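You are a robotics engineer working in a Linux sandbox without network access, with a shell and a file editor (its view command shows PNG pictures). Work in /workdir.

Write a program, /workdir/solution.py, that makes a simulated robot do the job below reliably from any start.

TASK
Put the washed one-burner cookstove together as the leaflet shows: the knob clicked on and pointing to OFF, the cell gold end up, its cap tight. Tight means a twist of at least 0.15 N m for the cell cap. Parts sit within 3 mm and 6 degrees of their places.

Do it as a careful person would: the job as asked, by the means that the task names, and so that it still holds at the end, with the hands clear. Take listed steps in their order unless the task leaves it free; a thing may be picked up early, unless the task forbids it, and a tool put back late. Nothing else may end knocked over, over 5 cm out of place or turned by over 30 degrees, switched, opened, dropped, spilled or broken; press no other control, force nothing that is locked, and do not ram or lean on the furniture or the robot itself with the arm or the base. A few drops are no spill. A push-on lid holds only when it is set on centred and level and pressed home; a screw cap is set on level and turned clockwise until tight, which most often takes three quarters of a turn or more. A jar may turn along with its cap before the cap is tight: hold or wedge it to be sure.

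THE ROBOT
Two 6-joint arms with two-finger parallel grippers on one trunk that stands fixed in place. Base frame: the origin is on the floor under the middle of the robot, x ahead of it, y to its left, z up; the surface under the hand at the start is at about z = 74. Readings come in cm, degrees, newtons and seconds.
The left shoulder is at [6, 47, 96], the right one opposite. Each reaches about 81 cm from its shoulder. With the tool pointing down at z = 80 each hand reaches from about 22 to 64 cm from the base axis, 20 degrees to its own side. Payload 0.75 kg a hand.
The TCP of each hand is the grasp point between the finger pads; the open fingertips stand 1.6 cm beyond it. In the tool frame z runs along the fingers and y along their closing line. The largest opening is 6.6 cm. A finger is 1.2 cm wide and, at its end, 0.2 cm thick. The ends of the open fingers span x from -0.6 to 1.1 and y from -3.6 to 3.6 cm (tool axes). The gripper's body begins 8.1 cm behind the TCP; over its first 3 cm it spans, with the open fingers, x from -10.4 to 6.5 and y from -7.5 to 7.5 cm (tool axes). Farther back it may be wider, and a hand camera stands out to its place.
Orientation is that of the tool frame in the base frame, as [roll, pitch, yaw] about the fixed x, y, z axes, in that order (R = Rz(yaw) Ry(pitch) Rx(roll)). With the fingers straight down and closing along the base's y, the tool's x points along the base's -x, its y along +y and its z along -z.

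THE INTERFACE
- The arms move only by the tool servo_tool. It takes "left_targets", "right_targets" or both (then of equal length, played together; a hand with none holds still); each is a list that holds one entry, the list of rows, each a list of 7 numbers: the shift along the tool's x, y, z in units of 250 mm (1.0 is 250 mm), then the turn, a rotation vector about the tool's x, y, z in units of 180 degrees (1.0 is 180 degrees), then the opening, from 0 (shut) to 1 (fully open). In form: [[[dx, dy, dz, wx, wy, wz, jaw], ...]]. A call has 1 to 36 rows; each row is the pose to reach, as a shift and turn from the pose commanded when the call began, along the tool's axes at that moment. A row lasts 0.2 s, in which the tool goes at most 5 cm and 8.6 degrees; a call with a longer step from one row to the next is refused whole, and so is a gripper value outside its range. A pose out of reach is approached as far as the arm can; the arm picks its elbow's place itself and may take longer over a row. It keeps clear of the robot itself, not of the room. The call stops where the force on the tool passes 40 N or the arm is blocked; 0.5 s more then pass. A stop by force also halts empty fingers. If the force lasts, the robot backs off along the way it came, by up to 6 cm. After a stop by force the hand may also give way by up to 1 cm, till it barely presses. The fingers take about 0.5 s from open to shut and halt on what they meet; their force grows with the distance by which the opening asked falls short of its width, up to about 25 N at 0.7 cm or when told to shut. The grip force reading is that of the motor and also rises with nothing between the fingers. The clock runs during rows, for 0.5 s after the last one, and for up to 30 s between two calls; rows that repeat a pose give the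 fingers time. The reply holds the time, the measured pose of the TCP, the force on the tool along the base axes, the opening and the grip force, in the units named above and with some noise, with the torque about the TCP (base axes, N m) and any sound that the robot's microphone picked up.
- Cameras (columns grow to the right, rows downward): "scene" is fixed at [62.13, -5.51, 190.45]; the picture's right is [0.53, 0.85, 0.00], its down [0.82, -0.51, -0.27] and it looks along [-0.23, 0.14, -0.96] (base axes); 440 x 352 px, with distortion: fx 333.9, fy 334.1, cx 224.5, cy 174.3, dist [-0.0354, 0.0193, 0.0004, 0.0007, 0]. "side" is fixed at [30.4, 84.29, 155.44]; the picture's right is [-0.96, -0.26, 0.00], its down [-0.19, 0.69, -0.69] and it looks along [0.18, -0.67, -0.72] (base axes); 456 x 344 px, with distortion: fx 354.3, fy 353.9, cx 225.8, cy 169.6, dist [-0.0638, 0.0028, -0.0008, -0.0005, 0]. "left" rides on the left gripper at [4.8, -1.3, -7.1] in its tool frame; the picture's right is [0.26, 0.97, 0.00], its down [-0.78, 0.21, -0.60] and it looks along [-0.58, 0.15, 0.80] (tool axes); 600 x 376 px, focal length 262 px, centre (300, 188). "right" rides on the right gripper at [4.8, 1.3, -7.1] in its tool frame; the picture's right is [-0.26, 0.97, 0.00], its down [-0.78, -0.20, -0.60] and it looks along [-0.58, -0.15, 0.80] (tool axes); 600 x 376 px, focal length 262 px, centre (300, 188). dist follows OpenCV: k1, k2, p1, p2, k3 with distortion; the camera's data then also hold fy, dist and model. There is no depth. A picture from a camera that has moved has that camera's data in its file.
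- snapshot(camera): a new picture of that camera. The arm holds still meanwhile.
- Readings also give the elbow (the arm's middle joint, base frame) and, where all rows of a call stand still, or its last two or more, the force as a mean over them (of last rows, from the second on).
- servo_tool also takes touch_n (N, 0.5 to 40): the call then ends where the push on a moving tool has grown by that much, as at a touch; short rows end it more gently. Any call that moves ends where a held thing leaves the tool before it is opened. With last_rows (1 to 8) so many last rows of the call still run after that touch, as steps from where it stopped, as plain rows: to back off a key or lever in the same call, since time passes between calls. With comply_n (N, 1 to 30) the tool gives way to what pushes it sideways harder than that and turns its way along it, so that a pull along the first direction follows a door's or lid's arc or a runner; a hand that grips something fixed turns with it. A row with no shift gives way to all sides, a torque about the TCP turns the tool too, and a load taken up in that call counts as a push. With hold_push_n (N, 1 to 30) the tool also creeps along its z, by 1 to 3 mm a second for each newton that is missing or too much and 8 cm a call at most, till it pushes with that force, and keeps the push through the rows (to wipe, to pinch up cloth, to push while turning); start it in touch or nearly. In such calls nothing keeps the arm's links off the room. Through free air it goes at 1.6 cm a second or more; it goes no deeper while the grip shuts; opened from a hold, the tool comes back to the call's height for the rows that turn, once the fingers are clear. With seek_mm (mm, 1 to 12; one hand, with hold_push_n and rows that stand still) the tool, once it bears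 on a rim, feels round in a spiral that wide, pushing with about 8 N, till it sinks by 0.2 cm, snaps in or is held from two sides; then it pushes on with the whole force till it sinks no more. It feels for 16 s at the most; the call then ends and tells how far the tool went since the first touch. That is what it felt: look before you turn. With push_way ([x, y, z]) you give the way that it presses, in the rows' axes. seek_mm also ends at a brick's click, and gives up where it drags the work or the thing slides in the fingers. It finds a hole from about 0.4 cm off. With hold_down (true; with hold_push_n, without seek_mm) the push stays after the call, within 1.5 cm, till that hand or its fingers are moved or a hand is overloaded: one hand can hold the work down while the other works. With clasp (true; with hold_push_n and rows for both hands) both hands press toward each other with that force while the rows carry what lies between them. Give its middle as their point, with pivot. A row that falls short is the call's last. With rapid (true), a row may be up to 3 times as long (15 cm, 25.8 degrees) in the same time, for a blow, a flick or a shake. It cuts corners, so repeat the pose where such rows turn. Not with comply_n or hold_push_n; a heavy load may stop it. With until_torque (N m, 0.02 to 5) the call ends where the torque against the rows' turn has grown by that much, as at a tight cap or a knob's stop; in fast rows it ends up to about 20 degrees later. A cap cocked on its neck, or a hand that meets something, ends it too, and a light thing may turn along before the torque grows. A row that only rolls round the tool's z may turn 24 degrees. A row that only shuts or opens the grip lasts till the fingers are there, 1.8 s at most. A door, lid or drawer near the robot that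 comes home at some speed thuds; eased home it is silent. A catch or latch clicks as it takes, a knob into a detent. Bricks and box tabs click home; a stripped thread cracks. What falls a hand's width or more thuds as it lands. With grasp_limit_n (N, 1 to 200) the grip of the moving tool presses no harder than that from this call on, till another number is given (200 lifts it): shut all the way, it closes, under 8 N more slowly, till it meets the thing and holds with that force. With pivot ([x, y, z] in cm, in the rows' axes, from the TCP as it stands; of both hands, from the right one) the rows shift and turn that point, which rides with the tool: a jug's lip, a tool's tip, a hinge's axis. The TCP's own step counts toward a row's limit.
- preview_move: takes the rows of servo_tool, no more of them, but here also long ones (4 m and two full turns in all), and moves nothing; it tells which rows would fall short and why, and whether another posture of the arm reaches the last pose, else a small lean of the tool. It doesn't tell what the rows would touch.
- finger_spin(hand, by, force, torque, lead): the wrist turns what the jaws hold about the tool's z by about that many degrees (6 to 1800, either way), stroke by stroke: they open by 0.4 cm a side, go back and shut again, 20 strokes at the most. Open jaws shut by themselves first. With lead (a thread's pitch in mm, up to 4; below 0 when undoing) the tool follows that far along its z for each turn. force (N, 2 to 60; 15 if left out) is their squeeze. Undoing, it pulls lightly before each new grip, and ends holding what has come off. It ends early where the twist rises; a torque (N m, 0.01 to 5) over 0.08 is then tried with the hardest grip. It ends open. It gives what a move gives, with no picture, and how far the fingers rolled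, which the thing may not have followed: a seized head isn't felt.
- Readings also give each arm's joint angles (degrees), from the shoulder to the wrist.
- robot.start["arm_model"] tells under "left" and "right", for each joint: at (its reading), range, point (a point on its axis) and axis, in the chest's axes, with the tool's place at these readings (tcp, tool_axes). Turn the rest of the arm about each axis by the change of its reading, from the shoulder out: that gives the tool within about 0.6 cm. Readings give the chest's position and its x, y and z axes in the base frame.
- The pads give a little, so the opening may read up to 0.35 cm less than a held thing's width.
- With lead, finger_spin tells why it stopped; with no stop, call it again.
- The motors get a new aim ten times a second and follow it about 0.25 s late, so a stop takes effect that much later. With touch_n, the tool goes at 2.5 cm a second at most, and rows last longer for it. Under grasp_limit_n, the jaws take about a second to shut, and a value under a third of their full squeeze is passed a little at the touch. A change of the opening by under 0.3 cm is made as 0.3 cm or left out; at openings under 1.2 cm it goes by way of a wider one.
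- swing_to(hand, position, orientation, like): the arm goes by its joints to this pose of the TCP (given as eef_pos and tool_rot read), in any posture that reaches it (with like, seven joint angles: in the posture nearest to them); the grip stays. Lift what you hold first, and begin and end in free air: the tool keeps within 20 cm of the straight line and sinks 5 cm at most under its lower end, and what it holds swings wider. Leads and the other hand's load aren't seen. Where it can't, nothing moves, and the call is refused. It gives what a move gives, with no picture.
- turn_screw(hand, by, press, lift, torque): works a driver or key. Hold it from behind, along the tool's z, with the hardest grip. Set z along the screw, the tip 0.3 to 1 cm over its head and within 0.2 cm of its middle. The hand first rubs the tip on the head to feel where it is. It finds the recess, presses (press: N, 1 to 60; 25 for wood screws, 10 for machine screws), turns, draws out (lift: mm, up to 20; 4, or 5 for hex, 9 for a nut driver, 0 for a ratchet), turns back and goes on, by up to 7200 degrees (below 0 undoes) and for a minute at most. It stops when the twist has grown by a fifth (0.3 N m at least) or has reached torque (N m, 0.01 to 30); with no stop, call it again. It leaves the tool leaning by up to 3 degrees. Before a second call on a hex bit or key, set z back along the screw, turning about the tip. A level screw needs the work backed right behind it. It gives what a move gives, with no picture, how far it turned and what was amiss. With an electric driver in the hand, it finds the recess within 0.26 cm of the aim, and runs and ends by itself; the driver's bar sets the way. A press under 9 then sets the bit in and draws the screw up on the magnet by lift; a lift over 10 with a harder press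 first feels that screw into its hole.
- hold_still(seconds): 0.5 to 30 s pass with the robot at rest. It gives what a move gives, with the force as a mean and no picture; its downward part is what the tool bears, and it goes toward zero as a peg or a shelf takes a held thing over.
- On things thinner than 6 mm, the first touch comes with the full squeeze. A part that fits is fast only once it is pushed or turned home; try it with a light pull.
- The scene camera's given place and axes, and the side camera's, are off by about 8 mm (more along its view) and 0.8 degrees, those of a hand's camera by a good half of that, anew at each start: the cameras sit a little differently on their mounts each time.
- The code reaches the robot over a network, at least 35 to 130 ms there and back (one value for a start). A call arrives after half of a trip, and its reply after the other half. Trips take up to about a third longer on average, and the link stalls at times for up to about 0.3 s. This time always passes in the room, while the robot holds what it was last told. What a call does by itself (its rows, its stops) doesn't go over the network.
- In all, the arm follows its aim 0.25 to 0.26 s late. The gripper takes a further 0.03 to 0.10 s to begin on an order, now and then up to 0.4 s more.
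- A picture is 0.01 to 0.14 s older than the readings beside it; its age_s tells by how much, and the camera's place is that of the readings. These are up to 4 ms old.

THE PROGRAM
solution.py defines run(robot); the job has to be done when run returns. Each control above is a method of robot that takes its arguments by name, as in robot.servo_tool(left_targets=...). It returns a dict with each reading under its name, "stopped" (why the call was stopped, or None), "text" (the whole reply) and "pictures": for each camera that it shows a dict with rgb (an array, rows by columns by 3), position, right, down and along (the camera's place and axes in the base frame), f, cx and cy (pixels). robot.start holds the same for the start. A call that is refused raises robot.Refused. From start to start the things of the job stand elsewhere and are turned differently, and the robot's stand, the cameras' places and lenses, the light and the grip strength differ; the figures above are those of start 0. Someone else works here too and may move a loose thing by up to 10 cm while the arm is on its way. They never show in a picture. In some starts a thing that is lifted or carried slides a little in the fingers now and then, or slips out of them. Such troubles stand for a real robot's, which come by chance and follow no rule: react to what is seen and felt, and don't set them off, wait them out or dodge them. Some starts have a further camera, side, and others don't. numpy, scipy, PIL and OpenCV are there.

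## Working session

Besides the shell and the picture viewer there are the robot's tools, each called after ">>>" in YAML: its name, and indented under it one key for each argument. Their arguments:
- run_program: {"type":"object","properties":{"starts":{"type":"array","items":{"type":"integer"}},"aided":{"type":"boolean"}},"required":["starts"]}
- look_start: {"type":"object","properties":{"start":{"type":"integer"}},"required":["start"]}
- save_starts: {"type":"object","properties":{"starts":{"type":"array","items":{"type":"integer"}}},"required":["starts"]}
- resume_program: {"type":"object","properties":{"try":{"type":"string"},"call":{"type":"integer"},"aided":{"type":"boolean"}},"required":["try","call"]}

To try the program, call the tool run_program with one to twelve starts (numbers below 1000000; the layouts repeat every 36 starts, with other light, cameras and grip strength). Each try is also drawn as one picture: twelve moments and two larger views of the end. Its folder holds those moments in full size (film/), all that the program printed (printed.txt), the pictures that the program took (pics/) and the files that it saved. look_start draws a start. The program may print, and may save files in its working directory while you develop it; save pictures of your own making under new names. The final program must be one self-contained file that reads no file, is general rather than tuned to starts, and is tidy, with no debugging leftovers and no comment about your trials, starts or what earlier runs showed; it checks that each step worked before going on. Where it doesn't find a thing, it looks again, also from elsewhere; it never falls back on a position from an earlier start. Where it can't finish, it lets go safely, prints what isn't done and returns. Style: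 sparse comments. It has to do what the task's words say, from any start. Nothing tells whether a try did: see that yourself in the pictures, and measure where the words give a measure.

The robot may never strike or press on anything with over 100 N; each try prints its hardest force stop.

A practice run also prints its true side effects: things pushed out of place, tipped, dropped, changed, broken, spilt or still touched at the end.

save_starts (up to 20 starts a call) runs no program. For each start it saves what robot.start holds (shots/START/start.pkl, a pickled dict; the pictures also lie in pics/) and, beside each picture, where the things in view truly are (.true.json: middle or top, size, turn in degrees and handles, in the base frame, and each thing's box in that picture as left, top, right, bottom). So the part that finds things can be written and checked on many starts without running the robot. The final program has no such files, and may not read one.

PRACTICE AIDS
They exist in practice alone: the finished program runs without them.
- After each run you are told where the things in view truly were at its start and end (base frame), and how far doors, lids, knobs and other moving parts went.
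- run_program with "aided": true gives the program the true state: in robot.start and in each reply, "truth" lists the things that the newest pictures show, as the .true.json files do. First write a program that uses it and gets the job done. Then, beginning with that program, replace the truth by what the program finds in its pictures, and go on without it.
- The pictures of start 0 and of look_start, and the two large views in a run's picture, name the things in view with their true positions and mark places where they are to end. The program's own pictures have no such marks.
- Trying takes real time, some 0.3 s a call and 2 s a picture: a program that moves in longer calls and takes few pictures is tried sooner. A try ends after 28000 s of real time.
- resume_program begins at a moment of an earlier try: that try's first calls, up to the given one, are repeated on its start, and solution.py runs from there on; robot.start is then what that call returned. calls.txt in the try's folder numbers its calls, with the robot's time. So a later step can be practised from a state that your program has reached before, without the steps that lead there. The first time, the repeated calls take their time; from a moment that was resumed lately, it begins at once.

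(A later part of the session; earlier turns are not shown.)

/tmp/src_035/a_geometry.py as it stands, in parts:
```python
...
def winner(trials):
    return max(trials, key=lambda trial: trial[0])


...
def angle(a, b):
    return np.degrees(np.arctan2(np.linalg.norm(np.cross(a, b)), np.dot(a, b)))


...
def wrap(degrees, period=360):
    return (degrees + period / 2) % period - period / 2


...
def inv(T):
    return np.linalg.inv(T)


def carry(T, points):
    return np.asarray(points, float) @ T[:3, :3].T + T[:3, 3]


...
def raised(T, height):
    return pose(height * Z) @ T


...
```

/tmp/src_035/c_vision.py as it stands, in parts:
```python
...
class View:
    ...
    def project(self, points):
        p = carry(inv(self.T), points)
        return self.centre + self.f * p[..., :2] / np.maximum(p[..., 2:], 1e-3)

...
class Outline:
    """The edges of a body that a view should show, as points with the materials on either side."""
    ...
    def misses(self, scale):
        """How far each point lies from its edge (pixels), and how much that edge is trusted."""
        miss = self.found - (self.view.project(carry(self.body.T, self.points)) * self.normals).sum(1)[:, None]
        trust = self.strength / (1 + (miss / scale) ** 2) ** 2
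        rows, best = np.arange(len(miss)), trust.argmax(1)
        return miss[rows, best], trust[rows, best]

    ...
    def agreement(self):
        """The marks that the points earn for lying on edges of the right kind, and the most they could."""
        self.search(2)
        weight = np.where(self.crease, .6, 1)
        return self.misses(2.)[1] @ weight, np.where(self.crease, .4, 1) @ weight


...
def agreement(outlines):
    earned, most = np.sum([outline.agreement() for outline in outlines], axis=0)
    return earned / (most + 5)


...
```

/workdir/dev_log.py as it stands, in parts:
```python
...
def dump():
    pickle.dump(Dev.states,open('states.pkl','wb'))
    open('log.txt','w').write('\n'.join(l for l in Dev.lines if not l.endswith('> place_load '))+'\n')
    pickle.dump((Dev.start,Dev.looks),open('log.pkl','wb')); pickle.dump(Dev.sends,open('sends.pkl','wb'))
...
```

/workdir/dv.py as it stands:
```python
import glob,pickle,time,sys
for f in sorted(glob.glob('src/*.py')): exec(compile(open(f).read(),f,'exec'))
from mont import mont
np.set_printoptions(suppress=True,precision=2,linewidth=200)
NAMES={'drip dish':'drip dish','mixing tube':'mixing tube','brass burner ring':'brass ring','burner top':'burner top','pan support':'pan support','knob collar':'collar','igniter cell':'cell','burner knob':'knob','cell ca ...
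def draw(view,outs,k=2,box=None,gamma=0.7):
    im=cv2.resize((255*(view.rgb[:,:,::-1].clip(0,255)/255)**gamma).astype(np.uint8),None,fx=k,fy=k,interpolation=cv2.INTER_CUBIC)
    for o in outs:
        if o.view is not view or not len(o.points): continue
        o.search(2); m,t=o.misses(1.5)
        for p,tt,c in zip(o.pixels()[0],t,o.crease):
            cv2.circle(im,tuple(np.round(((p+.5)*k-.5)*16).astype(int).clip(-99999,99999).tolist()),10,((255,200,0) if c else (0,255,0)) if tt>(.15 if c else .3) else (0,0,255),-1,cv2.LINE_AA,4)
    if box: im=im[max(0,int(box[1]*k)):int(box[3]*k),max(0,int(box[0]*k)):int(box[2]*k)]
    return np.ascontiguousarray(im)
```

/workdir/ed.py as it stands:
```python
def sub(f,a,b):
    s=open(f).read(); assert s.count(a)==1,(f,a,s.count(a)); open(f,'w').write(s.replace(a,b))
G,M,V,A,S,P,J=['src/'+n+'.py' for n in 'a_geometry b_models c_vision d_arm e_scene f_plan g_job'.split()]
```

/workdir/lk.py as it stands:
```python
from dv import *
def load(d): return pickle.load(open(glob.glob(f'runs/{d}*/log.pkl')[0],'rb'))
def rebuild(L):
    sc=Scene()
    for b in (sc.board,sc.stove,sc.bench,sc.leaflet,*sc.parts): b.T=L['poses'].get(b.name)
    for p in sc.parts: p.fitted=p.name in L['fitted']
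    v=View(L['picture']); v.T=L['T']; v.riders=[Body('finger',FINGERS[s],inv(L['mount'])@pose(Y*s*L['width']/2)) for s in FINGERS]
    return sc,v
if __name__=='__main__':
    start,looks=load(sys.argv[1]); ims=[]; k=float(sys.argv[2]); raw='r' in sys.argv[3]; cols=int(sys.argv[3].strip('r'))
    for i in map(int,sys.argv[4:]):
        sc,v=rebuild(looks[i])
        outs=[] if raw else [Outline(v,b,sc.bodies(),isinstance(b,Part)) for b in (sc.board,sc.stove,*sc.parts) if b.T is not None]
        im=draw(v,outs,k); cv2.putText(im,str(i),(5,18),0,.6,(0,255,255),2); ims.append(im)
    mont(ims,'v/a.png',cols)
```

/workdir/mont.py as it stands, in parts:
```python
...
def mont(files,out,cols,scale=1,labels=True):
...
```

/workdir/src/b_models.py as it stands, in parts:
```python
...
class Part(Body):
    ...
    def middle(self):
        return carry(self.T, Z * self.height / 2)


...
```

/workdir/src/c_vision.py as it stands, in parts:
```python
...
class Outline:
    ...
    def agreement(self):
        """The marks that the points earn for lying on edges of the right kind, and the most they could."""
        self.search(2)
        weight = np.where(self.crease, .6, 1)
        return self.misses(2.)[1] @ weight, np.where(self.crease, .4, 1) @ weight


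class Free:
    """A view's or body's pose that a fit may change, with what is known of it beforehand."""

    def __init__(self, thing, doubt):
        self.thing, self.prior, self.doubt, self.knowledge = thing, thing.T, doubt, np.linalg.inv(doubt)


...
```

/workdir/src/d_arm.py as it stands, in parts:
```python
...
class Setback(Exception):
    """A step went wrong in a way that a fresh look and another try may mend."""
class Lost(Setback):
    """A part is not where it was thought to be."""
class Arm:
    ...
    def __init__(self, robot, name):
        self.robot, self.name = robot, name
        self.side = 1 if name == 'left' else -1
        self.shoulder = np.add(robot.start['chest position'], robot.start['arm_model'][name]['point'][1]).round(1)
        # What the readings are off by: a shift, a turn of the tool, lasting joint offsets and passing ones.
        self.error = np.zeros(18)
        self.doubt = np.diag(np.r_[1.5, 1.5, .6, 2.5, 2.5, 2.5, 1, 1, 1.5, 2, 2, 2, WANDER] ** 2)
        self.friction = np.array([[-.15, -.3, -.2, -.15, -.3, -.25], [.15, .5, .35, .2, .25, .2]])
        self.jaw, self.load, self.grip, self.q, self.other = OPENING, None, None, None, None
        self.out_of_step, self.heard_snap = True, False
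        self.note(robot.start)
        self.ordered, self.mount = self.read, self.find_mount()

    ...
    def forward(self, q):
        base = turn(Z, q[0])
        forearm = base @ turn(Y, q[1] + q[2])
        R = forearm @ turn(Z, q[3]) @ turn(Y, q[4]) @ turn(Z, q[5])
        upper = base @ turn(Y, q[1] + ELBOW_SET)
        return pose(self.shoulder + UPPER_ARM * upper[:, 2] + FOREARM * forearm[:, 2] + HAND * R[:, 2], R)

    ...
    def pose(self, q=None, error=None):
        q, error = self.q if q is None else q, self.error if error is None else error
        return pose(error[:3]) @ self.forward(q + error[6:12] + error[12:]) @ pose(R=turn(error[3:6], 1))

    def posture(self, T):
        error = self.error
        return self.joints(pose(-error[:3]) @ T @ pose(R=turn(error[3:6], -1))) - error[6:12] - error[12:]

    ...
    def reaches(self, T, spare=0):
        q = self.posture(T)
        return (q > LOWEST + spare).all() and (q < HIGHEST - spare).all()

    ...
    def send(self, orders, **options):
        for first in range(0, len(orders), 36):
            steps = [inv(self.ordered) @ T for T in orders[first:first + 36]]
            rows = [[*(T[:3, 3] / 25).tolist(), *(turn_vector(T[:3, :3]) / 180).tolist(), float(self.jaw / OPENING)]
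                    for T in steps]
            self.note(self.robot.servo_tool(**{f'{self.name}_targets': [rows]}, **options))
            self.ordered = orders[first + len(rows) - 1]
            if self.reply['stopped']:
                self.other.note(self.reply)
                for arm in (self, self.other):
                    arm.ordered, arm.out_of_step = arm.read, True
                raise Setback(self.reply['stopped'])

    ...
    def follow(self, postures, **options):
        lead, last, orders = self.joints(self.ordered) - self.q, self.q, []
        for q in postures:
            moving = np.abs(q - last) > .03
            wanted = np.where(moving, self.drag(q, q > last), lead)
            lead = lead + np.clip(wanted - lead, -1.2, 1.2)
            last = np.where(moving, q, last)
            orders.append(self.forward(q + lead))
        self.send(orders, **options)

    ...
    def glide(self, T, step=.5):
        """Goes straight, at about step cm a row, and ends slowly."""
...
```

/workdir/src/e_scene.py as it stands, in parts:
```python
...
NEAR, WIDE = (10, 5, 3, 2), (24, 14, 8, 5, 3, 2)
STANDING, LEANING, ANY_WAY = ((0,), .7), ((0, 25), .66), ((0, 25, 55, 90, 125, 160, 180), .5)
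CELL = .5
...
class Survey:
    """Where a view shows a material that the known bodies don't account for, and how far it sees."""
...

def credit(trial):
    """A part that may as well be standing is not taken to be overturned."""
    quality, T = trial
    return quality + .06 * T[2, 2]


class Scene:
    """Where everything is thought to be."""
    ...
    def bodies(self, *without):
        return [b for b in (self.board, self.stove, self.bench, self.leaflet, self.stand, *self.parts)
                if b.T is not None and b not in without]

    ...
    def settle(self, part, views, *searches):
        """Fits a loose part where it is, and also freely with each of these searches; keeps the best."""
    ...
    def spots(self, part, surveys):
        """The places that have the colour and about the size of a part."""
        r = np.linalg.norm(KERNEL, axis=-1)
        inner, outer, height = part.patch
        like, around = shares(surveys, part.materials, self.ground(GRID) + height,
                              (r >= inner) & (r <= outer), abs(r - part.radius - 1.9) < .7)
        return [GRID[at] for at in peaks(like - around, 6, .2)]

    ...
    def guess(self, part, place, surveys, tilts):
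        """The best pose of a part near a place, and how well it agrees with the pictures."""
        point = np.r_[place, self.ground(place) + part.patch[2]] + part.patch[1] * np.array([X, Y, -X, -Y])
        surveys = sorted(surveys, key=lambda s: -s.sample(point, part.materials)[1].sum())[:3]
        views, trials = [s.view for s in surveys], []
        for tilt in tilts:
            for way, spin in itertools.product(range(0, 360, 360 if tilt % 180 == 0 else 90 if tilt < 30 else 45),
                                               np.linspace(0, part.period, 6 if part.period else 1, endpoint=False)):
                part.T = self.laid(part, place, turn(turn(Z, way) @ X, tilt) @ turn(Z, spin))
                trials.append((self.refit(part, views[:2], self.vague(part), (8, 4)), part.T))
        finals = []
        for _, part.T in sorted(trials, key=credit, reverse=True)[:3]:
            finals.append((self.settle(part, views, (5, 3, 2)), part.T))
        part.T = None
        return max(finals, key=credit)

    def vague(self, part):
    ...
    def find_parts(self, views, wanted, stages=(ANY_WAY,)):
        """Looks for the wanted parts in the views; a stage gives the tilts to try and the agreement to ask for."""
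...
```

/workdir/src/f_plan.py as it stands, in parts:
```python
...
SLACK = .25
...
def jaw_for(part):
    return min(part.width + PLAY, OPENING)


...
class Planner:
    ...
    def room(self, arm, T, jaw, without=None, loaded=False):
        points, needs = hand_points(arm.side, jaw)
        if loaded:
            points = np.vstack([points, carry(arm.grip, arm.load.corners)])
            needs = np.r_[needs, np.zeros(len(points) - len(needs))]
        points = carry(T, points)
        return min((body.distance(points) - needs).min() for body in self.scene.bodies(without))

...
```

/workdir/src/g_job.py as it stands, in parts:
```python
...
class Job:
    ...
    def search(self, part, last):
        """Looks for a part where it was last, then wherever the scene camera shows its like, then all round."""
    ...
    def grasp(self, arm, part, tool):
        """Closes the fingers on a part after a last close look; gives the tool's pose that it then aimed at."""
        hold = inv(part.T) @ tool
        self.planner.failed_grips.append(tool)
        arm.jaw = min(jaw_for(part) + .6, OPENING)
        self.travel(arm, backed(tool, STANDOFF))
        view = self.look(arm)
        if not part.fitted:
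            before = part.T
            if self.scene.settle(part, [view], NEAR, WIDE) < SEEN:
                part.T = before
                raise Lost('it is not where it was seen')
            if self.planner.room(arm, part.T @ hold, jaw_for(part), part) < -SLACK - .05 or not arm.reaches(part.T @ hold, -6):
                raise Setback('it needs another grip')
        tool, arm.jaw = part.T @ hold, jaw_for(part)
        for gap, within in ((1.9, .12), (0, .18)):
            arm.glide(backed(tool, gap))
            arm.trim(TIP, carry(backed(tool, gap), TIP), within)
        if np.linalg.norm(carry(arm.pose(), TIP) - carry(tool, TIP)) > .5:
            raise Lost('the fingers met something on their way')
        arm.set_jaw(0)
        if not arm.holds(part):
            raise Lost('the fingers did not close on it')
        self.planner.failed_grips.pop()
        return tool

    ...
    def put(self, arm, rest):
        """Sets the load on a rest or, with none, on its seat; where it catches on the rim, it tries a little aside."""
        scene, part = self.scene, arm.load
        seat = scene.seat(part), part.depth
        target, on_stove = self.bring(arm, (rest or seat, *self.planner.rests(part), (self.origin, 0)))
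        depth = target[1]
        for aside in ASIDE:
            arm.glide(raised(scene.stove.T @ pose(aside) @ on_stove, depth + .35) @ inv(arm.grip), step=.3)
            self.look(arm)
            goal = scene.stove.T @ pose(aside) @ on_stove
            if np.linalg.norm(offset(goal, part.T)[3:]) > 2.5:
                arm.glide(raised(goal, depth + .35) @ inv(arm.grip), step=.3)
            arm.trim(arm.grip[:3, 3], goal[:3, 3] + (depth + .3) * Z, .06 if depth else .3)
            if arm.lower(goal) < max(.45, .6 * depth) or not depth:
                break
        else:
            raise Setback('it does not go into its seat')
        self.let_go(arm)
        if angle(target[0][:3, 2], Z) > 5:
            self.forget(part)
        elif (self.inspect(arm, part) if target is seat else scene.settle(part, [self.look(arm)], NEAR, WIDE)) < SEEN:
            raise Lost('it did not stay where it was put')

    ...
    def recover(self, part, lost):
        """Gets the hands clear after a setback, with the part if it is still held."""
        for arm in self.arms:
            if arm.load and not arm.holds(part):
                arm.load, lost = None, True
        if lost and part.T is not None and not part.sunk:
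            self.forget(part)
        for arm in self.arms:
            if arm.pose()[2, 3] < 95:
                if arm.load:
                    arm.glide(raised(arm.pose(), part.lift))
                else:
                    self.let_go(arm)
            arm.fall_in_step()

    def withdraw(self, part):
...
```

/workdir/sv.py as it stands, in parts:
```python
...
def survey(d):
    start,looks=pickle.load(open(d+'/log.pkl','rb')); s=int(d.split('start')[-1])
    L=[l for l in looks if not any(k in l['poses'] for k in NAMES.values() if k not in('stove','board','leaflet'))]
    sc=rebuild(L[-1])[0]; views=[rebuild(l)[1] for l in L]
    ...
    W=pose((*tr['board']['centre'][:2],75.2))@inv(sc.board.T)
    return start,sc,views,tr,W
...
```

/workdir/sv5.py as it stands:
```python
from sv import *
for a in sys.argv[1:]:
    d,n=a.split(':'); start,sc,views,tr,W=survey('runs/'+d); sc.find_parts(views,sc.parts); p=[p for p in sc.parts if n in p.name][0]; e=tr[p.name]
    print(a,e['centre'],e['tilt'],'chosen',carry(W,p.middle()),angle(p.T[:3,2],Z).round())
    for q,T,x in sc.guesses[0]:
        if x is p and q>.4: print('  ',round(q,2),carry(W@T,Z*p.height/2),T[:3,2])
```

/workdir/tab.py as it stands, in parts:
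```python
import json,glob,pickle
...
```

View /workdir/v/a.png

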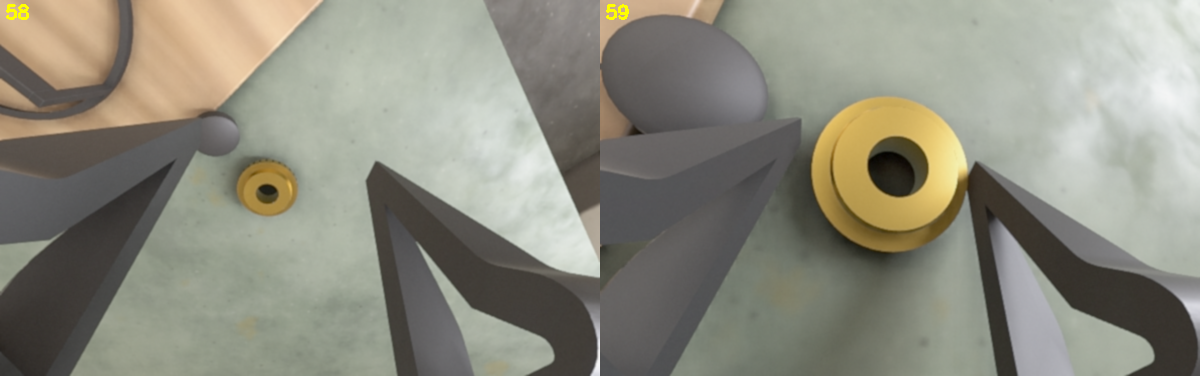

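```bash
cd /workdir && cat > e5.py <<'E'
from ed import *
sub(A,'''        self.shoulder = np.add(robot.start['chest position'], robot.start['arm_model'][name]['point'][1]).round(1)
''','''        model = robot.start['arm_model'][name]
        self.shoulder = np.add(robot.start['chest position'], model['point'][1]).round(1)
        self.ends = (np.delete(model['range'], 2, axis=0) + (1, -1)).T
''')
sub(A,'''            if self.reply['stopped']:
                self.other.note''','''            if self.reply['stopped'] or 'out of reach' in self.reply['text']:
                self.other.note''')
sub(A,'''raise Setback(self.reply['stopped'])''','''raise Setback(self.reply['stopped'] or 'the arm came to the end of its reach')''')
sub(A,'orders.append(self.forward(q + lead))','orders.append(self.forward(np.clip(q + lead, *self.ends)))')
sub(J,'''            if self.planner.room(arm, part.T @ hold, jaw_for(part), part) < -SLACK - .05 or not arm.reaches(part.T @ hold, -6):
                raise''','''            near = arm.reaches(part.T @ hold, -6) and abs(arm.posture(part.T @ hold) - arm.q).max() < 60
            if not near or self.planner.room(arm, part.T @ hold, jaw_for(part), part) < -SLACK - .05:
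                raise''')
E
python3 e5.py; awk '$1>=408 && $1<=424' runs/035_start191/log.txt | sed -E 's/ +/ /g' | cut -c1-230
```

```text
 409 710.3 set_jaw 0.0 lag [0.06 0.12 0.38] F [3. 2. 3.] w 3.86 load [ 0.08 -0.02 2.76]
 409 710.3 travel right to [47.77 -4.51 87.91] tilt 6 miss [ 0.08 -0.01 0.06 -0.2 -0.16 -0.26] lag [0.06 0.12 0.38] F [3. 2. 3.] w 3.86 load [ 0.08 -0.02 2.76]
 410 710.3 place_load 0.71 grip moved [ 0.02 0.01 -0.02 -0.16 0.02 0.02]
 410 710.3 look #85 right q [47. 51. 43. -3. 80. 34.] cam 0.83 [ 0.02 -0.06 -0.07 -0.03 0.1 0.1 ] cap seat [ 0.08 -0.07 2.71] tilt [-0.1 0. ] | true [46.4, -4.6, 86.9] T1 y-60.0 err [-0.16 -0.07 0. ]
 411 713.0 glide miss [-0.12 -0. -0.04 0.14 0.35 -0.1 ] lag [0.1 0.28 0.5 ] F [-2. -2. 3.] w 3.86 load [-0.14 0. 1.71]
 412 713.0 place_load 0.69 grip moved [ 0. 0. 0. -0.01 0.02 0. ]
 412 713.0 look #86 right q [47. 51. 45. -3. 78. 34.] cam 0.83 [ 0.01 0.01 -0.01 0.05 -0.01 -0.09] cap seat [-0.13 0.02 1.7 ] tilt [0.2 0.4] | true [46.2, -4.5, 85.9] T0 y-60.0 err [-0.16 -0.09 -0. ]
 412 713.0 > trim [-0.13 0.02 0. ]
 413 715.2 trim miss [-0.02 -0.01 -0.19] lag [0.16 0.25 0.71] F [-3. -3. 1.] w 3.86 load [-0.02 -0.01 1.51]
 413 715.2 > lower 
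 414 716.8 glide miss [ 0.04 0.04 0.09 0.01 -0.11 0.1 ] lag [0.08 0.17 0.44] F [3. 3. 3.] w 3.86 load [0.04 0.04 0.89]
 415 718.5 ** servo_tool ['stopped in row 5 (right hand): the force on the tool passed its limit at 40 N (the reading'] [([46.45, -4.3, 85.29], [9.7, 11.8, 6.2], 3.86, 32.6)]
 415 718.5 !! Setback glide stopped in row 5 (right hand): the force on the tool passed its limit at 40 N (the readings are from after the stop); the commanded pose is now the measured one
 415 718.5 > recover cap False
 417 721.4 glide miss [ 0.17 0.2 1.76 1.29 -1.14 -0.28] lag [0.16 0.26 1.97] F [-1. -2. -5.] w 3.86 load [0.17 0.25 4.14]
 420 724.9 set_jaw 0.0 lag [0.27 0.09 0.84] F [-13. -13. -1.] w 3.86 load [-0.15 -0.28 2.35]
 420 724.9 travel right to [47.79 -4.52 87.89] tilt 6 miss [-0.13 -0.25 -0.36 -0.87 0.47 -0.07] lag [0.27 0.09 0.84] F [-13. -13. -1.] w 3.86 load [-0.15 -0.28 2.35]
 421 724.9 place_load 0.74 grip moved [ 0.03 0. -0. -0.14 0.3 0.01]
 421 724.9 look #87 right q [48. 51. 44. -3. 81. 34.] cam 0.82 [-0.01 -0.05 -0.03 0.02 0.13 -0.08] cap seat [-0.2 -0.34 2.32] tilt [-0.8 0.9] | true [46.1, -4.8, 86.5] T1 y-60.0 err [-0.11 -0.12 0.01]
 422 727.3 glide miss [ 0.08 -0.1 -0.07 -0.21 -0.2 -0.07] lag [0.27 0.49 3.15] F [ 4. 5. -3.] w 3.86 load [ 0.09 -0.11 1.68]
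 423 727.3 place_load 0.73 grip moved [ 0. -0. -0. -0.05 0.07 0.01]
 423 727.3 look #88 right q [48. 51. 45. -4. 78. 34.] cam 0.83 [ 0.03 0. 0. 0.04 -0.06 -0. ] cap seat [ 0.12 -0.11 1.68] tilt [-0.1 -0.2] | true [46.4, -4.6, 85.9] T1 y-60.0 err [-0.1 -0.1 -0.02]
 423 727.3 > trim [ 0.12 -0.11 -0.02]
 424 729.4 trim miss [ 0.05 0.02 -0.01] lag [0.19 0.5 3.14] F [14. 15. -1.] w 3.86 load [0.05 0.02 1.69]
 424 729.4 > lower 
```

```bash
cd /workdir && cat > h19.py <<'E'
from lk import *
import re
cv2.setNumThreads(1)
cases=[]
for d in sorted(glob.glob('runs/02[5-9]*')+glob.glob('runs/03*')):
    try: t=open(d+'/log.txt').read()
    except: continue
    for m in re.finditer(r'DATA ([a-z ]+) (\d+) (\d+)',t): cases.append((d[5:]+'/',m[1],int(m[2]),int(m[3])))
    if '036' not in d:
      for m in re.finditer(r'> search ([a-z ]+)\n(?:.*\n)*?.*look #(\d+)',t): cases.append((d[5:]+'/',m[1],int(m[2]),int(m[2])+1))
cases=[c for c in cases if c[1] in sys.argv[1:]]
def one(c):
    d,name,i,j=c; start,looks=pickle.load(open(f'runs/{d}log.pkl','rb'))
    views=[rebuild(looks[k])[1] for k in (i,j)]; sc=rebuild(looks[j])[0]; p=[p for p in sc.parts if name==p.name][0]; p.T=None
    e=looks[j]['truth'][name]
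    if e['call']<looks[i]['call']: return None
    W=pose((*looks[j]['truth']['board']['centre'][:2],75.2))@inv(sc.board.T); true=carry(inv(W),e['centre'])
    sv=[Survey(v,sc.bodies()) for v in views]; spots=sc.spots(p,sv)
    if not spots: return None
    place=min(spots,key=lambda s:np.hypot(*(s-true[:2])))
    if np.hypot(*(place-true[:2]))>4: return None
    out=[]
    for tilt in ANY_WAY[0]:
        q,p.T=sc.guess(p,place,sv,(tilt,))
        outs=[Outline(v,p,sc.bodies(),True) for v in views]; [o.search(2) for o in outs]
        cr=np.concatenate([o.crease for o in outs]); tr=np.concatenate([o.misses(2.)[1] for o in outs])
        out.append((q,angle(p.T[:3,2],Z),np.linalg.norm(p.middle()-true),cr.sum(),2*tr[cr].sum(),(~cr).sum(),tr[~cr].sum(),p.T)); p.T=None
    q,T=sc.guess(p,place,sv,ANY_WAY[0])
    return c,e['tilt'],out,(q,angle(T[:3,2],Z))
if __name__=='__main__':
    from multiprocessing import Pool
    R=[r for r in Pool(2).map(one,cases) if r]; pickle.dump(R,open('/tmp/flips.pkl','wb'))
E
cat > h20.py <<'E'
import pickle
for c,t,out,fin in sorted(pickle.load(open('/tmp/flips.pkl','rb')),key=lambda r:(r[0][1],r[1])):
    good=[o for o in out if abs(o[1]-t)<25 and o[2]<.9]; bad=[o for o in out if abs(o[1]-t)>=25]
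    f=lambda o:f'{o[0]:.2f} T{o[1]:3.0f} c{o[4]:3.0f}/{o[3]:3d} o{o[6]:3.0f}/{o[5]:3d}'
    ev=lambda o:(o[4]+o[6]-.5*(o[3]+o[5]))
    b=lambda L,k:max(L,key=k)
    print(c[0][:12],c[1][-4:],c[2],f'T{t:3d}','|',good and f(b(good,lambda o:o[0])),'|',f(b(bad,lambda o:o[0])),'| ev',good and round(max(map(ev,good))),round(max(map(ev,bad))),'| now',round(fin[1]),'' if abs(fin[1]-t)<25 else 'WRONG')
E
export OMP_NUM_THREADS=1; time python3 h19.py "burner top" "brass ring" collar cap "mixing tube" knob; python3 h20.py
```

```text
025_start21/ ring 25 T  0 | 0.82 T  0 c125/137 o128/172 | 0.63 T180 c 77/205 o106/162 | ev 99 -1 | now 0 
030_start110 ring 27 T  0 | 0.82 T  1 c129/161 o160/207 | 0.66 T173 c 54/247 o156/209 | ev 107 -18 | now 0 
032_start30/ ring 26 T  0 | 0.79 T  1 c141/156 o140/197 | 0.60 T180 c 89/232 o115/187 | ev 105 -6 | now 1 
036_start24/ ring 69 T  0 | 0.79 T  0 c120/156 o154/208 | 0.61 T176 c 52/235 o143/211 | ev 92 -27 | now 0 
036_start29/ ring 47 T  0 | 0.78 T  0 c126/155 o154/212 | 0.62 T173 c 72/256 o147/217 | ev 97 -17 | now 0 
036_start29/ ring 59 T  0 | 0.79 T  1 c130/156 o153/211 | 0.65 T167 c 66/267 o155/213 | ev 100 -18 | now 1 
036_start4/ ring 56 T  0 | 0.76 T  1 c129/154 o135/195 | 0.61 T167 c 53/259 o139/198 | ev 90 -30 | now 1 
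036_start24/ ring 60 T180 | 0.80 T180 c202/275 o173/231 | 0.74 T  4 c 80/188 o160/209 | ev 122 41 | now 3 WRONG
036_start24/ ring 63 T180 | 0.80 T180 c170/233 o157/208 | 0.71 T  6 c 59/169 o148/194 | ev 106 25 | now 6 WRONG
036_start29/ ring 53 T180 | 0.83 T180 c186/229 o163/212 | 0.70 T  6 c 70/171 o152/214 | ev 129 30 | now 0 WRONG
036_start4/ ring 50 T180 | 0.85 T180 c184/224 o160/203 | 0.77 T  5 c 69/157 o145/181 | ev 130 45 | now 4 WRONG
035_start200  top 32 T  0 | 0.78 T 20 c  6/ 11 o 82/104 | 0.78 T 29 c  7/ 12 o 82/105 | ev 37 31 | now 20 
036_start4/  top 67 T  0 | 0.89 T  0 c 18/ 21 o 98/110 | 0.76 T160 c  8/ 76 o 94/108 | ev 51 23 | now 0 
036_start4/  top 73 T  0 | 0.82 T  0 c 20/ 22 o 89/110 | 0.70 T 26 c  4/ 14 o 84/112 | ev 43 24 | now 0 
032_start99/  top 32 T 90 | 0.94 T 90 c 69/ 99 o110/114 | 0.74 T 19 c 13/ 33 o 76/ 99 | ev 72 23 | now 90 
036_start24/  top 87 T 90 | 0.86 T 90 c 34/ 47 o115/135 | 0.59 T 50 c 21/ 43 o 75/130 | ev 58 9 | now 90 
036_start29/  top 76 T 90 | 0.80 T 90 c 41/ 63 o115/145 | 0.60 T119 c 41/100 o 81/136 | ev 52 5 | now 90 
036_start4/  top 79 T 90 | 0.84 T 90 c 41/ 63 o111/132 | 0.61 T 49 c 15/ 42 o 76/122 | ev 55 9 | now 90 
035_start191  top 41 T139 | 0.89 T138 c 82/103 o 97/111 | 0.89 T 41 c 21/ 22 o 97/111 | ev 74 52 | now 41 WRONG
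036_start24/  top 81 T180 | 0.89 T180 c 57/101 o105/113 | 0.76 T 45 c  5/ 31 o 77/ 87 | ev 56 48 | now 0 WRONG
036_start29/  top 70 T180 | 0.92 T180 c 63/100 o109/114 | 0.76 T 24 c  3/  5 o 75/ 90 | ev 66 53 | now 24 WRONG
030_start115 cap 66 T  0 | 0.69 T  0 c 33/ 64 o 92/133 | 0.52 T180 c 38/172 o 66/112 | ev 27 -34 | now 0 
030_start123 cap 58 T  0 | 0.64 T  3 c 27/ 66 o 84/122 | 0.47 T180 c 49/170 o 59/121 | ev 16 -28 | now 0 
030_start123 cap 60 T  0 | 0.63 T  0 c 27/ 67 o 87/137 | 0.44 T180 c 45/173 o 55/121 | ev 13 -28 | now 0 
030_start123 cap 62 T  0 | 0.63 T  0 c 27/ 67 o 86/137 | 0.46 T180 c 48/170 o 58/120 | ev 11 -26 | now 0 
030_start123 cap 64 T  0 | 0.64 T  0 c 28/ 66 o 87/136 | 0.46 T180 c 48/169 o 57/121 | ev 14 -24 | now 0 
030_start123 cap 66 T  0 | 0.67 T  2 c 28/ 64 o 82/119 | 0.49 T180 c 51/170 o 60/120 | ev 18 -12 | now 2 
030_start123 cap 68 T  0 | 0.62 T  0 c 28/ 66 o 84/134 | 0.47 T180 c 51/168 o 56/120 | ev 11 -30 | now 0 
030_start123 cap 70 T  0 | 0.64 T  0 c 28/ 65 o 87/135 | 0.45 T180 c 48/169 o 55/119 | ev 14 -28 | now 0 
035_start193 cap 66 T  0 | 0.70 T  0 c 28/ 65 o 88/122 | 0.57 T178 c 42/156 o 73/119 | ev 22 -22 | now 0 
025_start9/ cap 65 T 22 | 0.61 T 22 c 36/ 77 o 84/141 | 0.52 T159 c 46/176 o 75/134 | ev 11 -34 | now 22 
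036_start24/ cap 143 T 90 | 0.78 T 90 c 75/127 o117/150 | 0.54 T 58 c 18/ 95 o 86/153 | ev 53 -8 | now 90 
036_start24/ cap 155 T 90 | 0.72 T 90 c 52/ 97 o107/151 | 0.51 T159 c 78/160 o 48/106 | ev 37 -7 | now 90 
036_start29/ cap 147 T 90 | 0.79 T 90 c 61/103 o121/155 | 0.50 T  8 c 32/ 55 o 53/115 | ev 54 0 | now 90 
036_start29/ cap 167 T 90 | 0.68 T 90 c 42/ 88 o 99/146 | 0.49 T155 c 79/159 o 43/105 | ev 24 -8 | now 90 
036_start4/ cap 151 T 90 | 0.62 T 90 c 50/112 o 92/151 | 0.40 T138 c 59/126 o 50/146 | ev 11 -15 | now 90 
036_start4/ cap 163 T 90 | 0.63 T 90 c 43/ 93 o 91/147 | 0.43 T164 c 62/148 o 38/103 | ev 14 -17 | now 90 
036_start24/ cap 149 T180 | 0.73 T171 c108/168 o 77/112 | 0.77 T 13 c 27/ 42 o 90/119 | ev 46 37 | now 13 WRONG
036_start29/ cap 153 T180 | 0.73 T168 c106/160 o 73/106 | 0.77 T 15 c 33/ 46 o 86/116 | ev 46 39 | now 15 WRONG
036_start29/ cap 160 T180 | 0.70 T162 c 98/152 o 68/106 | 0.75 T 14 c 34/ 48 o 84/112 | ev 37 37 | now 14 WRONG
036_start4/ cap 157 T180 | 0.68 T179 c108/164 o 79/118 | 0.68 T 11 c 27/ 52 o 79/119 | ev 46 20 | now 11 WRONG
035_start200 llar 51 T  0 | 0.91 T  0 c 43/ 70 o180/197 | 0.87 T178 c 26/ 36 o153/170 | ev 89 76 | now 0 
036_start4/ llar 98 T  0 | 0.79 T  0 c 45/ 65 o168/219 | 0.80 T180 c 25/ 31 o145/185 | ev 71 62 | now 0 
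036_start4/ llar 100 T  0 | 0.79 T  0 c 51/ 71 o168/218 | 0.79 T180 c 25/ 33 o143/186 | ev 74 58 | now 0 
036_start24/ llar 113 T 90 | 0.85 T 90 c 64/110 o131/152 | 0.42 T130 c 40/ 93 o 54/119 | ev 64 -12 | now 90 
036_start29/ llar 99 T 90 | 0.88 T 90 c 86/129 o135/152 | 0.43 T 46 c 55/121 o 52/122 | ev 81 -14 | now 90 
036_start24/ llar 104 T180 | 0.88 T178 c 27/ 34 o161/188 | 0.82 T  6 c 35/ 54 o178/212 | ev 77 80 | now 5 WRONG
036_start24/ llar 107 T180 | 0.86 T178 c 30/ 42 o160/188 | 0.81 T  7 c 32/ 80 o176/216 | ev 75 74 | now 0 WRONG
036_start29/ llar 93 T180 | 0.90 T177 c 23/ 29 o162/182 | 0.85 T  7 c 33/ 50 o174/200 | ev 80 82 | now 7 WRONG
036_start29/ knob 129 T  0 | 0.91 T  0 c 87/117 o153/172 | 0.68 T180 c 15/ 25 o 66/ 98 | ev 96 21 | now 0 
036_start4/ knob 133 T  0 | 0.72 T  0 c 49/126 o132/177 | 0.47 T180 c  6/ 26 o 46/ 98 | ev 30 10 | now 0 
033_start165 knob 47 T 26 | 0.82 T 26 c 73/105 o153/192 | 0.49 T 90 c 55/ 81 o 60/141 | ev 77 11 | now 26 
033_start165 knob 49 T 26 | 0.82 T 26 c 71/105 o155/193 | 0.48 T 90 c 55/ 80 o 61/146 | ev 77 12 | now 26 
033_start165 knob 51 T 26 | 0.81 T 26 c 70/105 o153/193 | 0.48 T 90 c 56/ 80 o 59/144 | ev 74 3 | now 26 
033_start165 knob 53 T 26 | 0.82 T 26 c 75/106 o158/199 | 0.49 T121 c 37/ 89 o 65/139 | ev 81 5 | now 26 
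033_start165 knob 55 T 26 | 0.83 T 26 c 76/105 o160/197 | 0.50 T120 c 39/ 89 o 66/140 | ev 84 12 | now 26 
033_start165 knob 57 T 26 | 0.82 T 26 c 73/105 o158/197 | 0.50 T120 c 42/ 90 o 65/139 | ev 80 5 | now 26 
036_start24/ knob 121 T 33 | 0.79 T 32 c 80/107 o134/178 | 0.47 T 70 c 44/109 o 77/173 | ev 71 -13 | now 32 
036_start24/ knob 124 T 33 | 0.78 T 32 c 79/106 o133/180 | 0.46 T 68 c 46/113 o 77/178 | ev 69 -14 | now 32 
036_start29/ knob 110 T125 | 0.88 T126 c 49/ 66 o108/123 | 0.61 T166 c  7/ 21 o 64/ 98 | ev 63 11 | now 126 
036_start29/ knob 123 T125 | 0.71 T125 c 66/ 81 o 86/134 | 0.57 T 90 c 31/ 76 o 80/141 | ev 44 21 | now 125 
036_start4/ knob 111 T125 | 0.66 T126 c 30/ 65 o 84/127 | 0.43 T168 c  9/ 31 o 43/101 | ev 18 -14 | now 126 
036_start4/ knob 127 T125 | 0.68 T126 c 33/ 66 o 89/132 | 0.47 T180 c  8/ 26 o 45/ 97 | ev 24 -8 | now 126 
036_start29/ knob 116 T180 | 0.84 T180 c 33/ 41 o 96/116 | 0.64 T135 c 18/ 51 o 86/126 | ev 50 15 | now 180 
036_start4/ knob 117 T180 | 0.63 T173 c 19/ 49 o 74/117 | 0.61 T148 c  6/ 28 o 73/118 | ev 11 7 | now 173 
036_start4/ knob 121 T180 | 0.64 T180 c 15/ 41 o 77/117 | 0.62 T147 c  5/ 29 o 67/107 | ev 13 4 | now 180 
030_start109 tube 26 T  0 | 0.91 T  1 c257/312 o148/177 | 0.49 T168 c 53/168 o163/232 | ev 162 16 | now 1 
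035_start191 tube 24 T  0 | 0.89 T  0 c243/309 o137/165 | 0.54 T141 c 57/192 o116/209 | ev 143 -28 | now 0 
035_start191 tube 27 T  0 | 0.88 T  0 c237/310 o138/167 | 0.55 T148 c 63/192 o106/189 | ev 137 -22 | now 0 
036_start24/ tube 24 T 68 | 0.57 T 68 c105/155 o109/225 | 0.30 T143 c 40/207 o 44/154 | ev 23 -81 | now 68 
036_start24/ tube 36 T 68 | 0.63 T 69 c165/269 o128/227 | 0.33 T124 c 38/159 o 77/252 | ev 45 -88 | now 69 
036_start29/ tube 24 T 68 | 0.62 T 68 c130/163 o142/262 | 0.37 T109 c 49/151 o 84/253 | ev 60 -68 | now 68 
036_start29/ tube 36 T 68 | [] | 0.32 T132 c 61/181 o 65/233 | ev [] -58 | now 64 
036_start4/ tube 27 T 68 | 0.59 T 68 c 90/155 o140/253 | 0.32 T127 c 55/175 o 61/218 | ev 26 -81 | now 68 
036_start4/ tube 39 T 68 | 0.59 T 69 c 96/156 o131/253 | 0.29 T129 c 51/173 o 52/217 | ev 23 -91 | now 69 
036_start24/ tube 30 T180 | 0.62 T180 c107/163 o 88/159 | 0.34 T146 c 38/171 o 62/191 | ev 34 -43 | now 180 
036_start29/ tube 30 T180 | 0.60 T180 c110/160 o 85/162 | 0.32 T148 c 46/165 o 53/190 | ev 34 -35 | now 180 
036_start4/ tube 33 T180 | 0.74 T180 c105/158 o107/153 | 0.48 T148 c 34/143 o 95/165 | ev 58 -25 | now 180 
real	4m25.916s
user	7m30.754s
sys	0m3.583s
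```

```bash
cd /workdir && cat sv.py; cat > e6.py <<'E'
from ed import *
sub(S,'''def credit(trial):
    """A part that may as well be standing is not taken to be overturned."""
    quality, T = trial
    return quality + .06 * T[2, 2]


''','')
sub(S,'''        views, trials = [s.view for s in surveys], []
        for tilt in tilts:
            for way, spin''','''        views, finals = [s.view for s in surveys], []
        for tilt in tilts:
            trials = []
            for way, spin''')
sub(S,'''        finals = []
        for _, part.T in sorted(trials, key=credit, reverse=True)[:3]:
            finals.append((self.settle(part, views, (5, 3, 2)), part.T))
        part.T = None
        return max(finals, key=credit)
''','''            for _, part.T in sorted(trials, key=lambda trial: -trial[0])[:2]:
                quality = self.settle(part, views, (5, 3, 2))
                finals.append((quality + self.credit(part, views), quality, part.T))
        part.T = None
        return winner(finals)[1:]

    def credit(self, part, views):
        """What speaks for a pose among others with much the same outline: more edges explained, and resting squarely."""
        edges = sum(Outline(view, part, self.bodies(), True).evidence() for view in views)
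        return edges / 250 + .06 * np.exp(-(wrap(angle(part.T[:3, 2], Z), 90) / 4) ** 2) + .01 * part.T[2, 2]
''')
sub(V,'''class Free:''','''    def evidence(self):
        self.search(2)
        return (self.misses(2.)[1] * (1 + self.crease) - .35).sum()


class Free:''')
sub(V,'''@ weight


    def evidence''','''@ weight

    def evidence''')
E
python3 e6.py; sed -i 's/^    for tilt in ANY_WAY\[0\]:/    for tilt in ():/' h19.py; sed -i 's/return c,e\[.tilt.\],out,(q,angle(T\[:3,2\],Z))/return c,e["tilt"],np.linalg.norm(carry(T,Z*p.height\/2)-true),(q,angle(T[:3,2],Z))/' h19.py; export OMP_NUM_THREADS=1; time python3 h19.py "burner top" "brass ring" collar cap "mixing tube" knob cell "drip dish" "pan support"; python3 -c "
import pickle
R=pickle.load(open('/tmp/flips.pkl','rb')); print(len(R))
for c,t,e,(q,a) in R:
    if abs(a-t)>5 or e>.4 or q<.55: print(c,t,round(e,2),round(q,2),round(a))
"
```

```text
from dv import *
from lk import rebuild
from tab import T as TR
import os
def survey(d):
    start,looks=pickle.load(open(d+'/log.pkl','rb')); s=int(d.split('start')[-1])
    L=[l for l in looks if not any(k in l['poses'] for k in NAMES.values() if k not in('stove','board','leaflet'))]
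    sc=rebuild(L[-1])[0]; views=[rebuild(l)[1] for l in L]
    tr={NAMES[k]:v for k,v in TR[s%36].items() if k in NAMES}; tr.update(L[-1]['truth']); tr.update(start.get('alltruth',{}))
    W=pose((*tr['board']['centre'][:2],75.2))@inv(sc.board.T)
    return start,sc,views,tr,W
_g=Scene.guess
def guess(s,part,*a):
    r=_g(s,part,*a); s.__dict__.setdefault('guesses',[[]])[0].append((*r,part)); return r
Scene.guess=guess
def dirs(args): return [d for a in args for d in sorted(glob.glob(f'runs/{a}*'))]
def one(d):
    start,sc,views,tr,W=survey(d); t=time.time(); sc.find_parts(views,sc.parts); out=[]
    for p in sc.parts:
        e=tr.get(p.name)
        if not e: continue
        near=[(k,g[0]) for k,gs in enumerate(sc.guesses) for g in gs if g[2] is p and np.linalg.norm(carry(W@g[1],Z*p.height/2)-e['centre'])<.7]
        far=max([g[0] for gs in sc.guesses for g in gs if g[2] is p and np.linalg.norm(carry(W@g[1],Z*p.height/2)-e['centre'])>=.7],default=0)
        err=np.linalg.norm(carry(W,p.middle())-e['centre']) if p.T is not None else None
        bad='MISS' if err is None else 'WRONG' if err>.7 or abs(angle(p.T[:3,2],Z)-e['tilt'])>10 or p.period and abs(wrap(heading(p.T[:3,0])-e['yaw'],p.period))>15 else ''
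        out.append(f"{p.name[-4:]} {max([q for k,q in near],default=0)*100:2.0f}/{far*100:2.0f}{bad}")
    return f"{d[5:]:12s} "+' '.join(out)+f' {time.time()-t:.0f}s'
if __name__=='__main__':
    cv2.setNumThreads(1)
    from multiprocessing import Pool
    for r in Pool(2).imap(one,dirs(sys.argv[1:])): print(r,flush=True)
99
('025_start6/', 'pan support', 112, 113) 180 0.61 0.34 180
('036_start24/', 'cap', 149, 150) 180 0.27 0.73 171
('036_start29/', 'mixing tube', 36, 37) 68 1.43 0.32 180
('036_start29/', 'cap', 153, 154) 180 0.37 0.73 168
('036_start29/', 'cap', 160, 161) 180 0.45 0.75 14
('036_start4/', 'knob', 117, 118) 180 0.08 0.62 175
real	4m9.287s
user	7m23.844s
sys	0m3.929s
```

```bash
cd /workdir && sed -i 's/(0, 25, 55, 90, 125, 160, 180)/(0, 25, 60, 90, 125, 155, 180)/' src/e_scene.py && cat > e7.py <<'E'
from ed import *
sub(J,'''        else:
            raise Setback('it does not go into its seat')
''','''        else:
            arm.glide(raised(arm.pose(), part.lift))
            self.put(arm, (self.origin, 0))
            raise Lost('it does not go into its seat')
''')
E
python3 e7.py; sed -i 's/sc.find_parts(views,sc.parts)/sc.find_parts(views,sc.parts,(STANDING,LEANING,ANY_WAY))/' sv.py sv5.py; export OMP_NUM_THREADS=1; time python3 sv.py 025 029 030 032 033 035 036 > /tmp/sv.txt; grep -c . /tmp/sv.txt; grep "MISS\|WRONG" /tmp/sv.txt; awk '{print $NF}' /tmp/sv.txt | sort -n | tail -3
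```

```text
Still running in the background as job /tmp/bash_jobs.1000/857f44c31d29 (pid 9866).
```

```bash
cat /tmp/bash_jobs.1000/857f44c31d29/stdout /tmp/bash_jobs.1000/857f44c31d29/stderr
```

```text
62
025_start21  dish 97/ 3 tube 78/34 ring 90/ 0  top 79/62 port 93/20 llar 87/ 0 knob 72/38 cell 32/34MISS cap 77/60 22s
030_start111 dish 89/ 0 tube 71/29 ring 83/21  top 69/49WRONG port 90/21 llar 90/ 0 knob 93/37 cell 88/25 cap 72/68 18s
71s
75s
101s

real	13m56.604s
user	27m6.754s
sys	0m3.198s
```

```bash
cd /workdir && export OMP_NUM_THREADS=1; python3 sv5.py 025_start21:cell 030_start111:top; grep -n "cell" runs/025_start21/log.txt | head -5 | cut -c1-200; awk '$NF+0>40' /tmp/sv.txt
```

```text
43:  49   62.0 > find_parts ['drip dish', 'mixing tube', 'brass ring', 'burner top', 'pan support', 'collar', 'knob', 'cell', 'cap']
52:cell seat [ 12.13 -39.25  -4.11] tilt [-90.    1.1] | true [48.3, -47.5, 75.3] T90 y0.0 err [ 0.01  1.23 -0.01]
367: 252  415.7 move cell right tilt 31 cost 16.7 rest False
368: 252  415.7 > grasp cell
372: 256  426.9   settle 0.29 cell seat [ 12.23 -39.4   -4.11] tilt [-89.9   3. ] | true [48.3, -47.5, 75.3] T90 y0.0 err [ 0.02  1.03 -0.01]
025_start13  dish 83/37 tube 58/39 ring 77/23  top 84/58 port 76/37 llar 87/ 0 knob 79/40 cell 80/24 cap 71/63 46s
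025_start9   dish 91/59 tube 70/31 ring 76/24  top 83/43 port 88/22 llar 85/ 0 knob 75/45 cell 73/21 cap 60/61 45s
029_start24  dish 89/36 tube 88/31 ring 80/18  top 87/51 port 85/27 llar 87/ 0 knob 64/45 cell 82/22 cap 70/63 71s
033_start152 dish 83/42 tube 57/39 ring 73/ 0  top 63/56 port 73/13 llar 89/ 0 knob 73/32 cell 76/25 cap 73/48 53s
033_start158 dish 80/37 tube 53/50 ring 86/ 0  top 74/65 port 90/17 llar 86/ 0 knob 59/53 cell 68/24 cap 63/49 101s
033_start172 dish 89/42 tube 66/39 ring 74/ 0  top 64/54 port 81/13 llar 86/ 0 knob 87/37 cell 81/34 cap 68/57 51s
035_start193 dish 81/42 tube 76/28 ring 82/ 0  top 90/49 port 91/18 llar 83/ 0 knob 64/52 cell 69/23 cap 60/69 75s
035_start208 dish 86/44 tube 69/30 ring 81/ 0  top 76/48 port 88/14 llar 83/ 0 knob 78/38 cell 76/29 cap 61/58 44sTraceback (most recent call last):
  File "/workdir/sv5.py", line 4, in <module>
    print(a,e['centre'],e['tilt'],'chosen',carry(W,p.middle()),angle(p.T[:3,2],Z).round())
                                                   ~~~~~~~~^^
  File "src/b_models.py", line 60, in middle
    return carry(self.T, Z * self.height / 2)
  File "src/a_geometry.py", line 62, in carry
    return np.asarray(points, float) @ T[:3, :3].T + T[:3, 3]
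                                       ~^^^^^^^^
TypeError: 'NoneType' object is not subscriptable
```

```bash
cd /workdir && export OMP_NUM_THREADS=1; cat > h21.py <<'E'
from sv import *
d,n=sys.argv[1].split(':'); start,sc,views,tr,W=survey('runs/'+d); p=[p for p in sc.parts if n in p.name][0]; e=tr[p.name]
sc.find_parts(views,[x for x in sc.parts if x is not p],(STANDING,LEANING)); true=carry(inv(W),e['centre']); print(true,e['tilt'],e['yaw'])
sv=[Survey(v,sc.bodies()) for v in views]; spots=sc.spots(p,sv); print(spots); place=min(spots,key=lambda s:np.hypot(*(s-true[:2])))
_c=Scene.credit
def credit(s,part,vs):
    r=_c(s,part,vs); q=agreement([Outline(v,part,s.bodies(),True) for v in vs]); print(round(q,2),round(r,2),part.middle()-true,part.T[:3,2]); s.vs=vs; return r
Scene.credit=credit
q,p.T=sc.guess(p,place,sv,eval(sys.argv[2]))
ims=[]
for v in sc.vs:
    c=v.project(p.middle()); r=v.f*5/carry(inv(v.T),p.middle())[2]
    ims.append(draw(v,[Outline(v,p,sc.bodies(),True)],round(220/r),list(np.r_[c-r,c+r]),.6))
mont(ims,sys.argv[3],3)
E
python3 h21.py 025_start21:cell "(60,90,125)" v/a.png & python3 h21.py 030_start111:top "(0,25)" v/b.png > /tmp/b.txt; wait; cat /tmp/b.txt; python3 -c "
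import cv2;from mont import mont
mont([cv2.imread('v/a.png'),cv2.imread('v/b.png')],'v/a.png',1)"
```

```text
[ 49.36 -47.49  75.3 ] 90 0.0
[array([ 49. , -46.5]), array([ 49. , -49.5])]
0.47 0.19 [-0.03  1.24 -0.01] [-0.01  1.   -0.  ]
0.21 -0.15 [-0.73  1.17  1.31] [0.75 0.01 0.66]
0.46 0.19 [ 0.    1.23 -0.01] [ 0.01  1.   -0.  ]
0.29 -0.05 [-0.56  0.11  0.79] [-0.54 -0.76  0.35]
0.46 0.08 [-0.67  0.42  1.  ] [ 0.4  -0.74 -0.54]
0.47 0.19 [ 0.02  1.23 -0.01] [ 0.01  1.   -0.  ]
[28.25 37.84 75.1 ] 11 24.0
[array([28. , 37.5]), array([ 49.5, -44. ]), array([61.5,  8. ]), array([ 63., -11.]), array([43., 40.]), array([ 62.5, -22.5])]
0.68 0.25 [-0.07 -0.03 -0.14] [0. 0. 1.]
0.68 0.21 [-0.08 -0.12  0.1 ] [0.05 0.31 0.95]
0.69 0.2 [-0.16 -0.    0.11] [ 0.34 -0.08  0.94]
```

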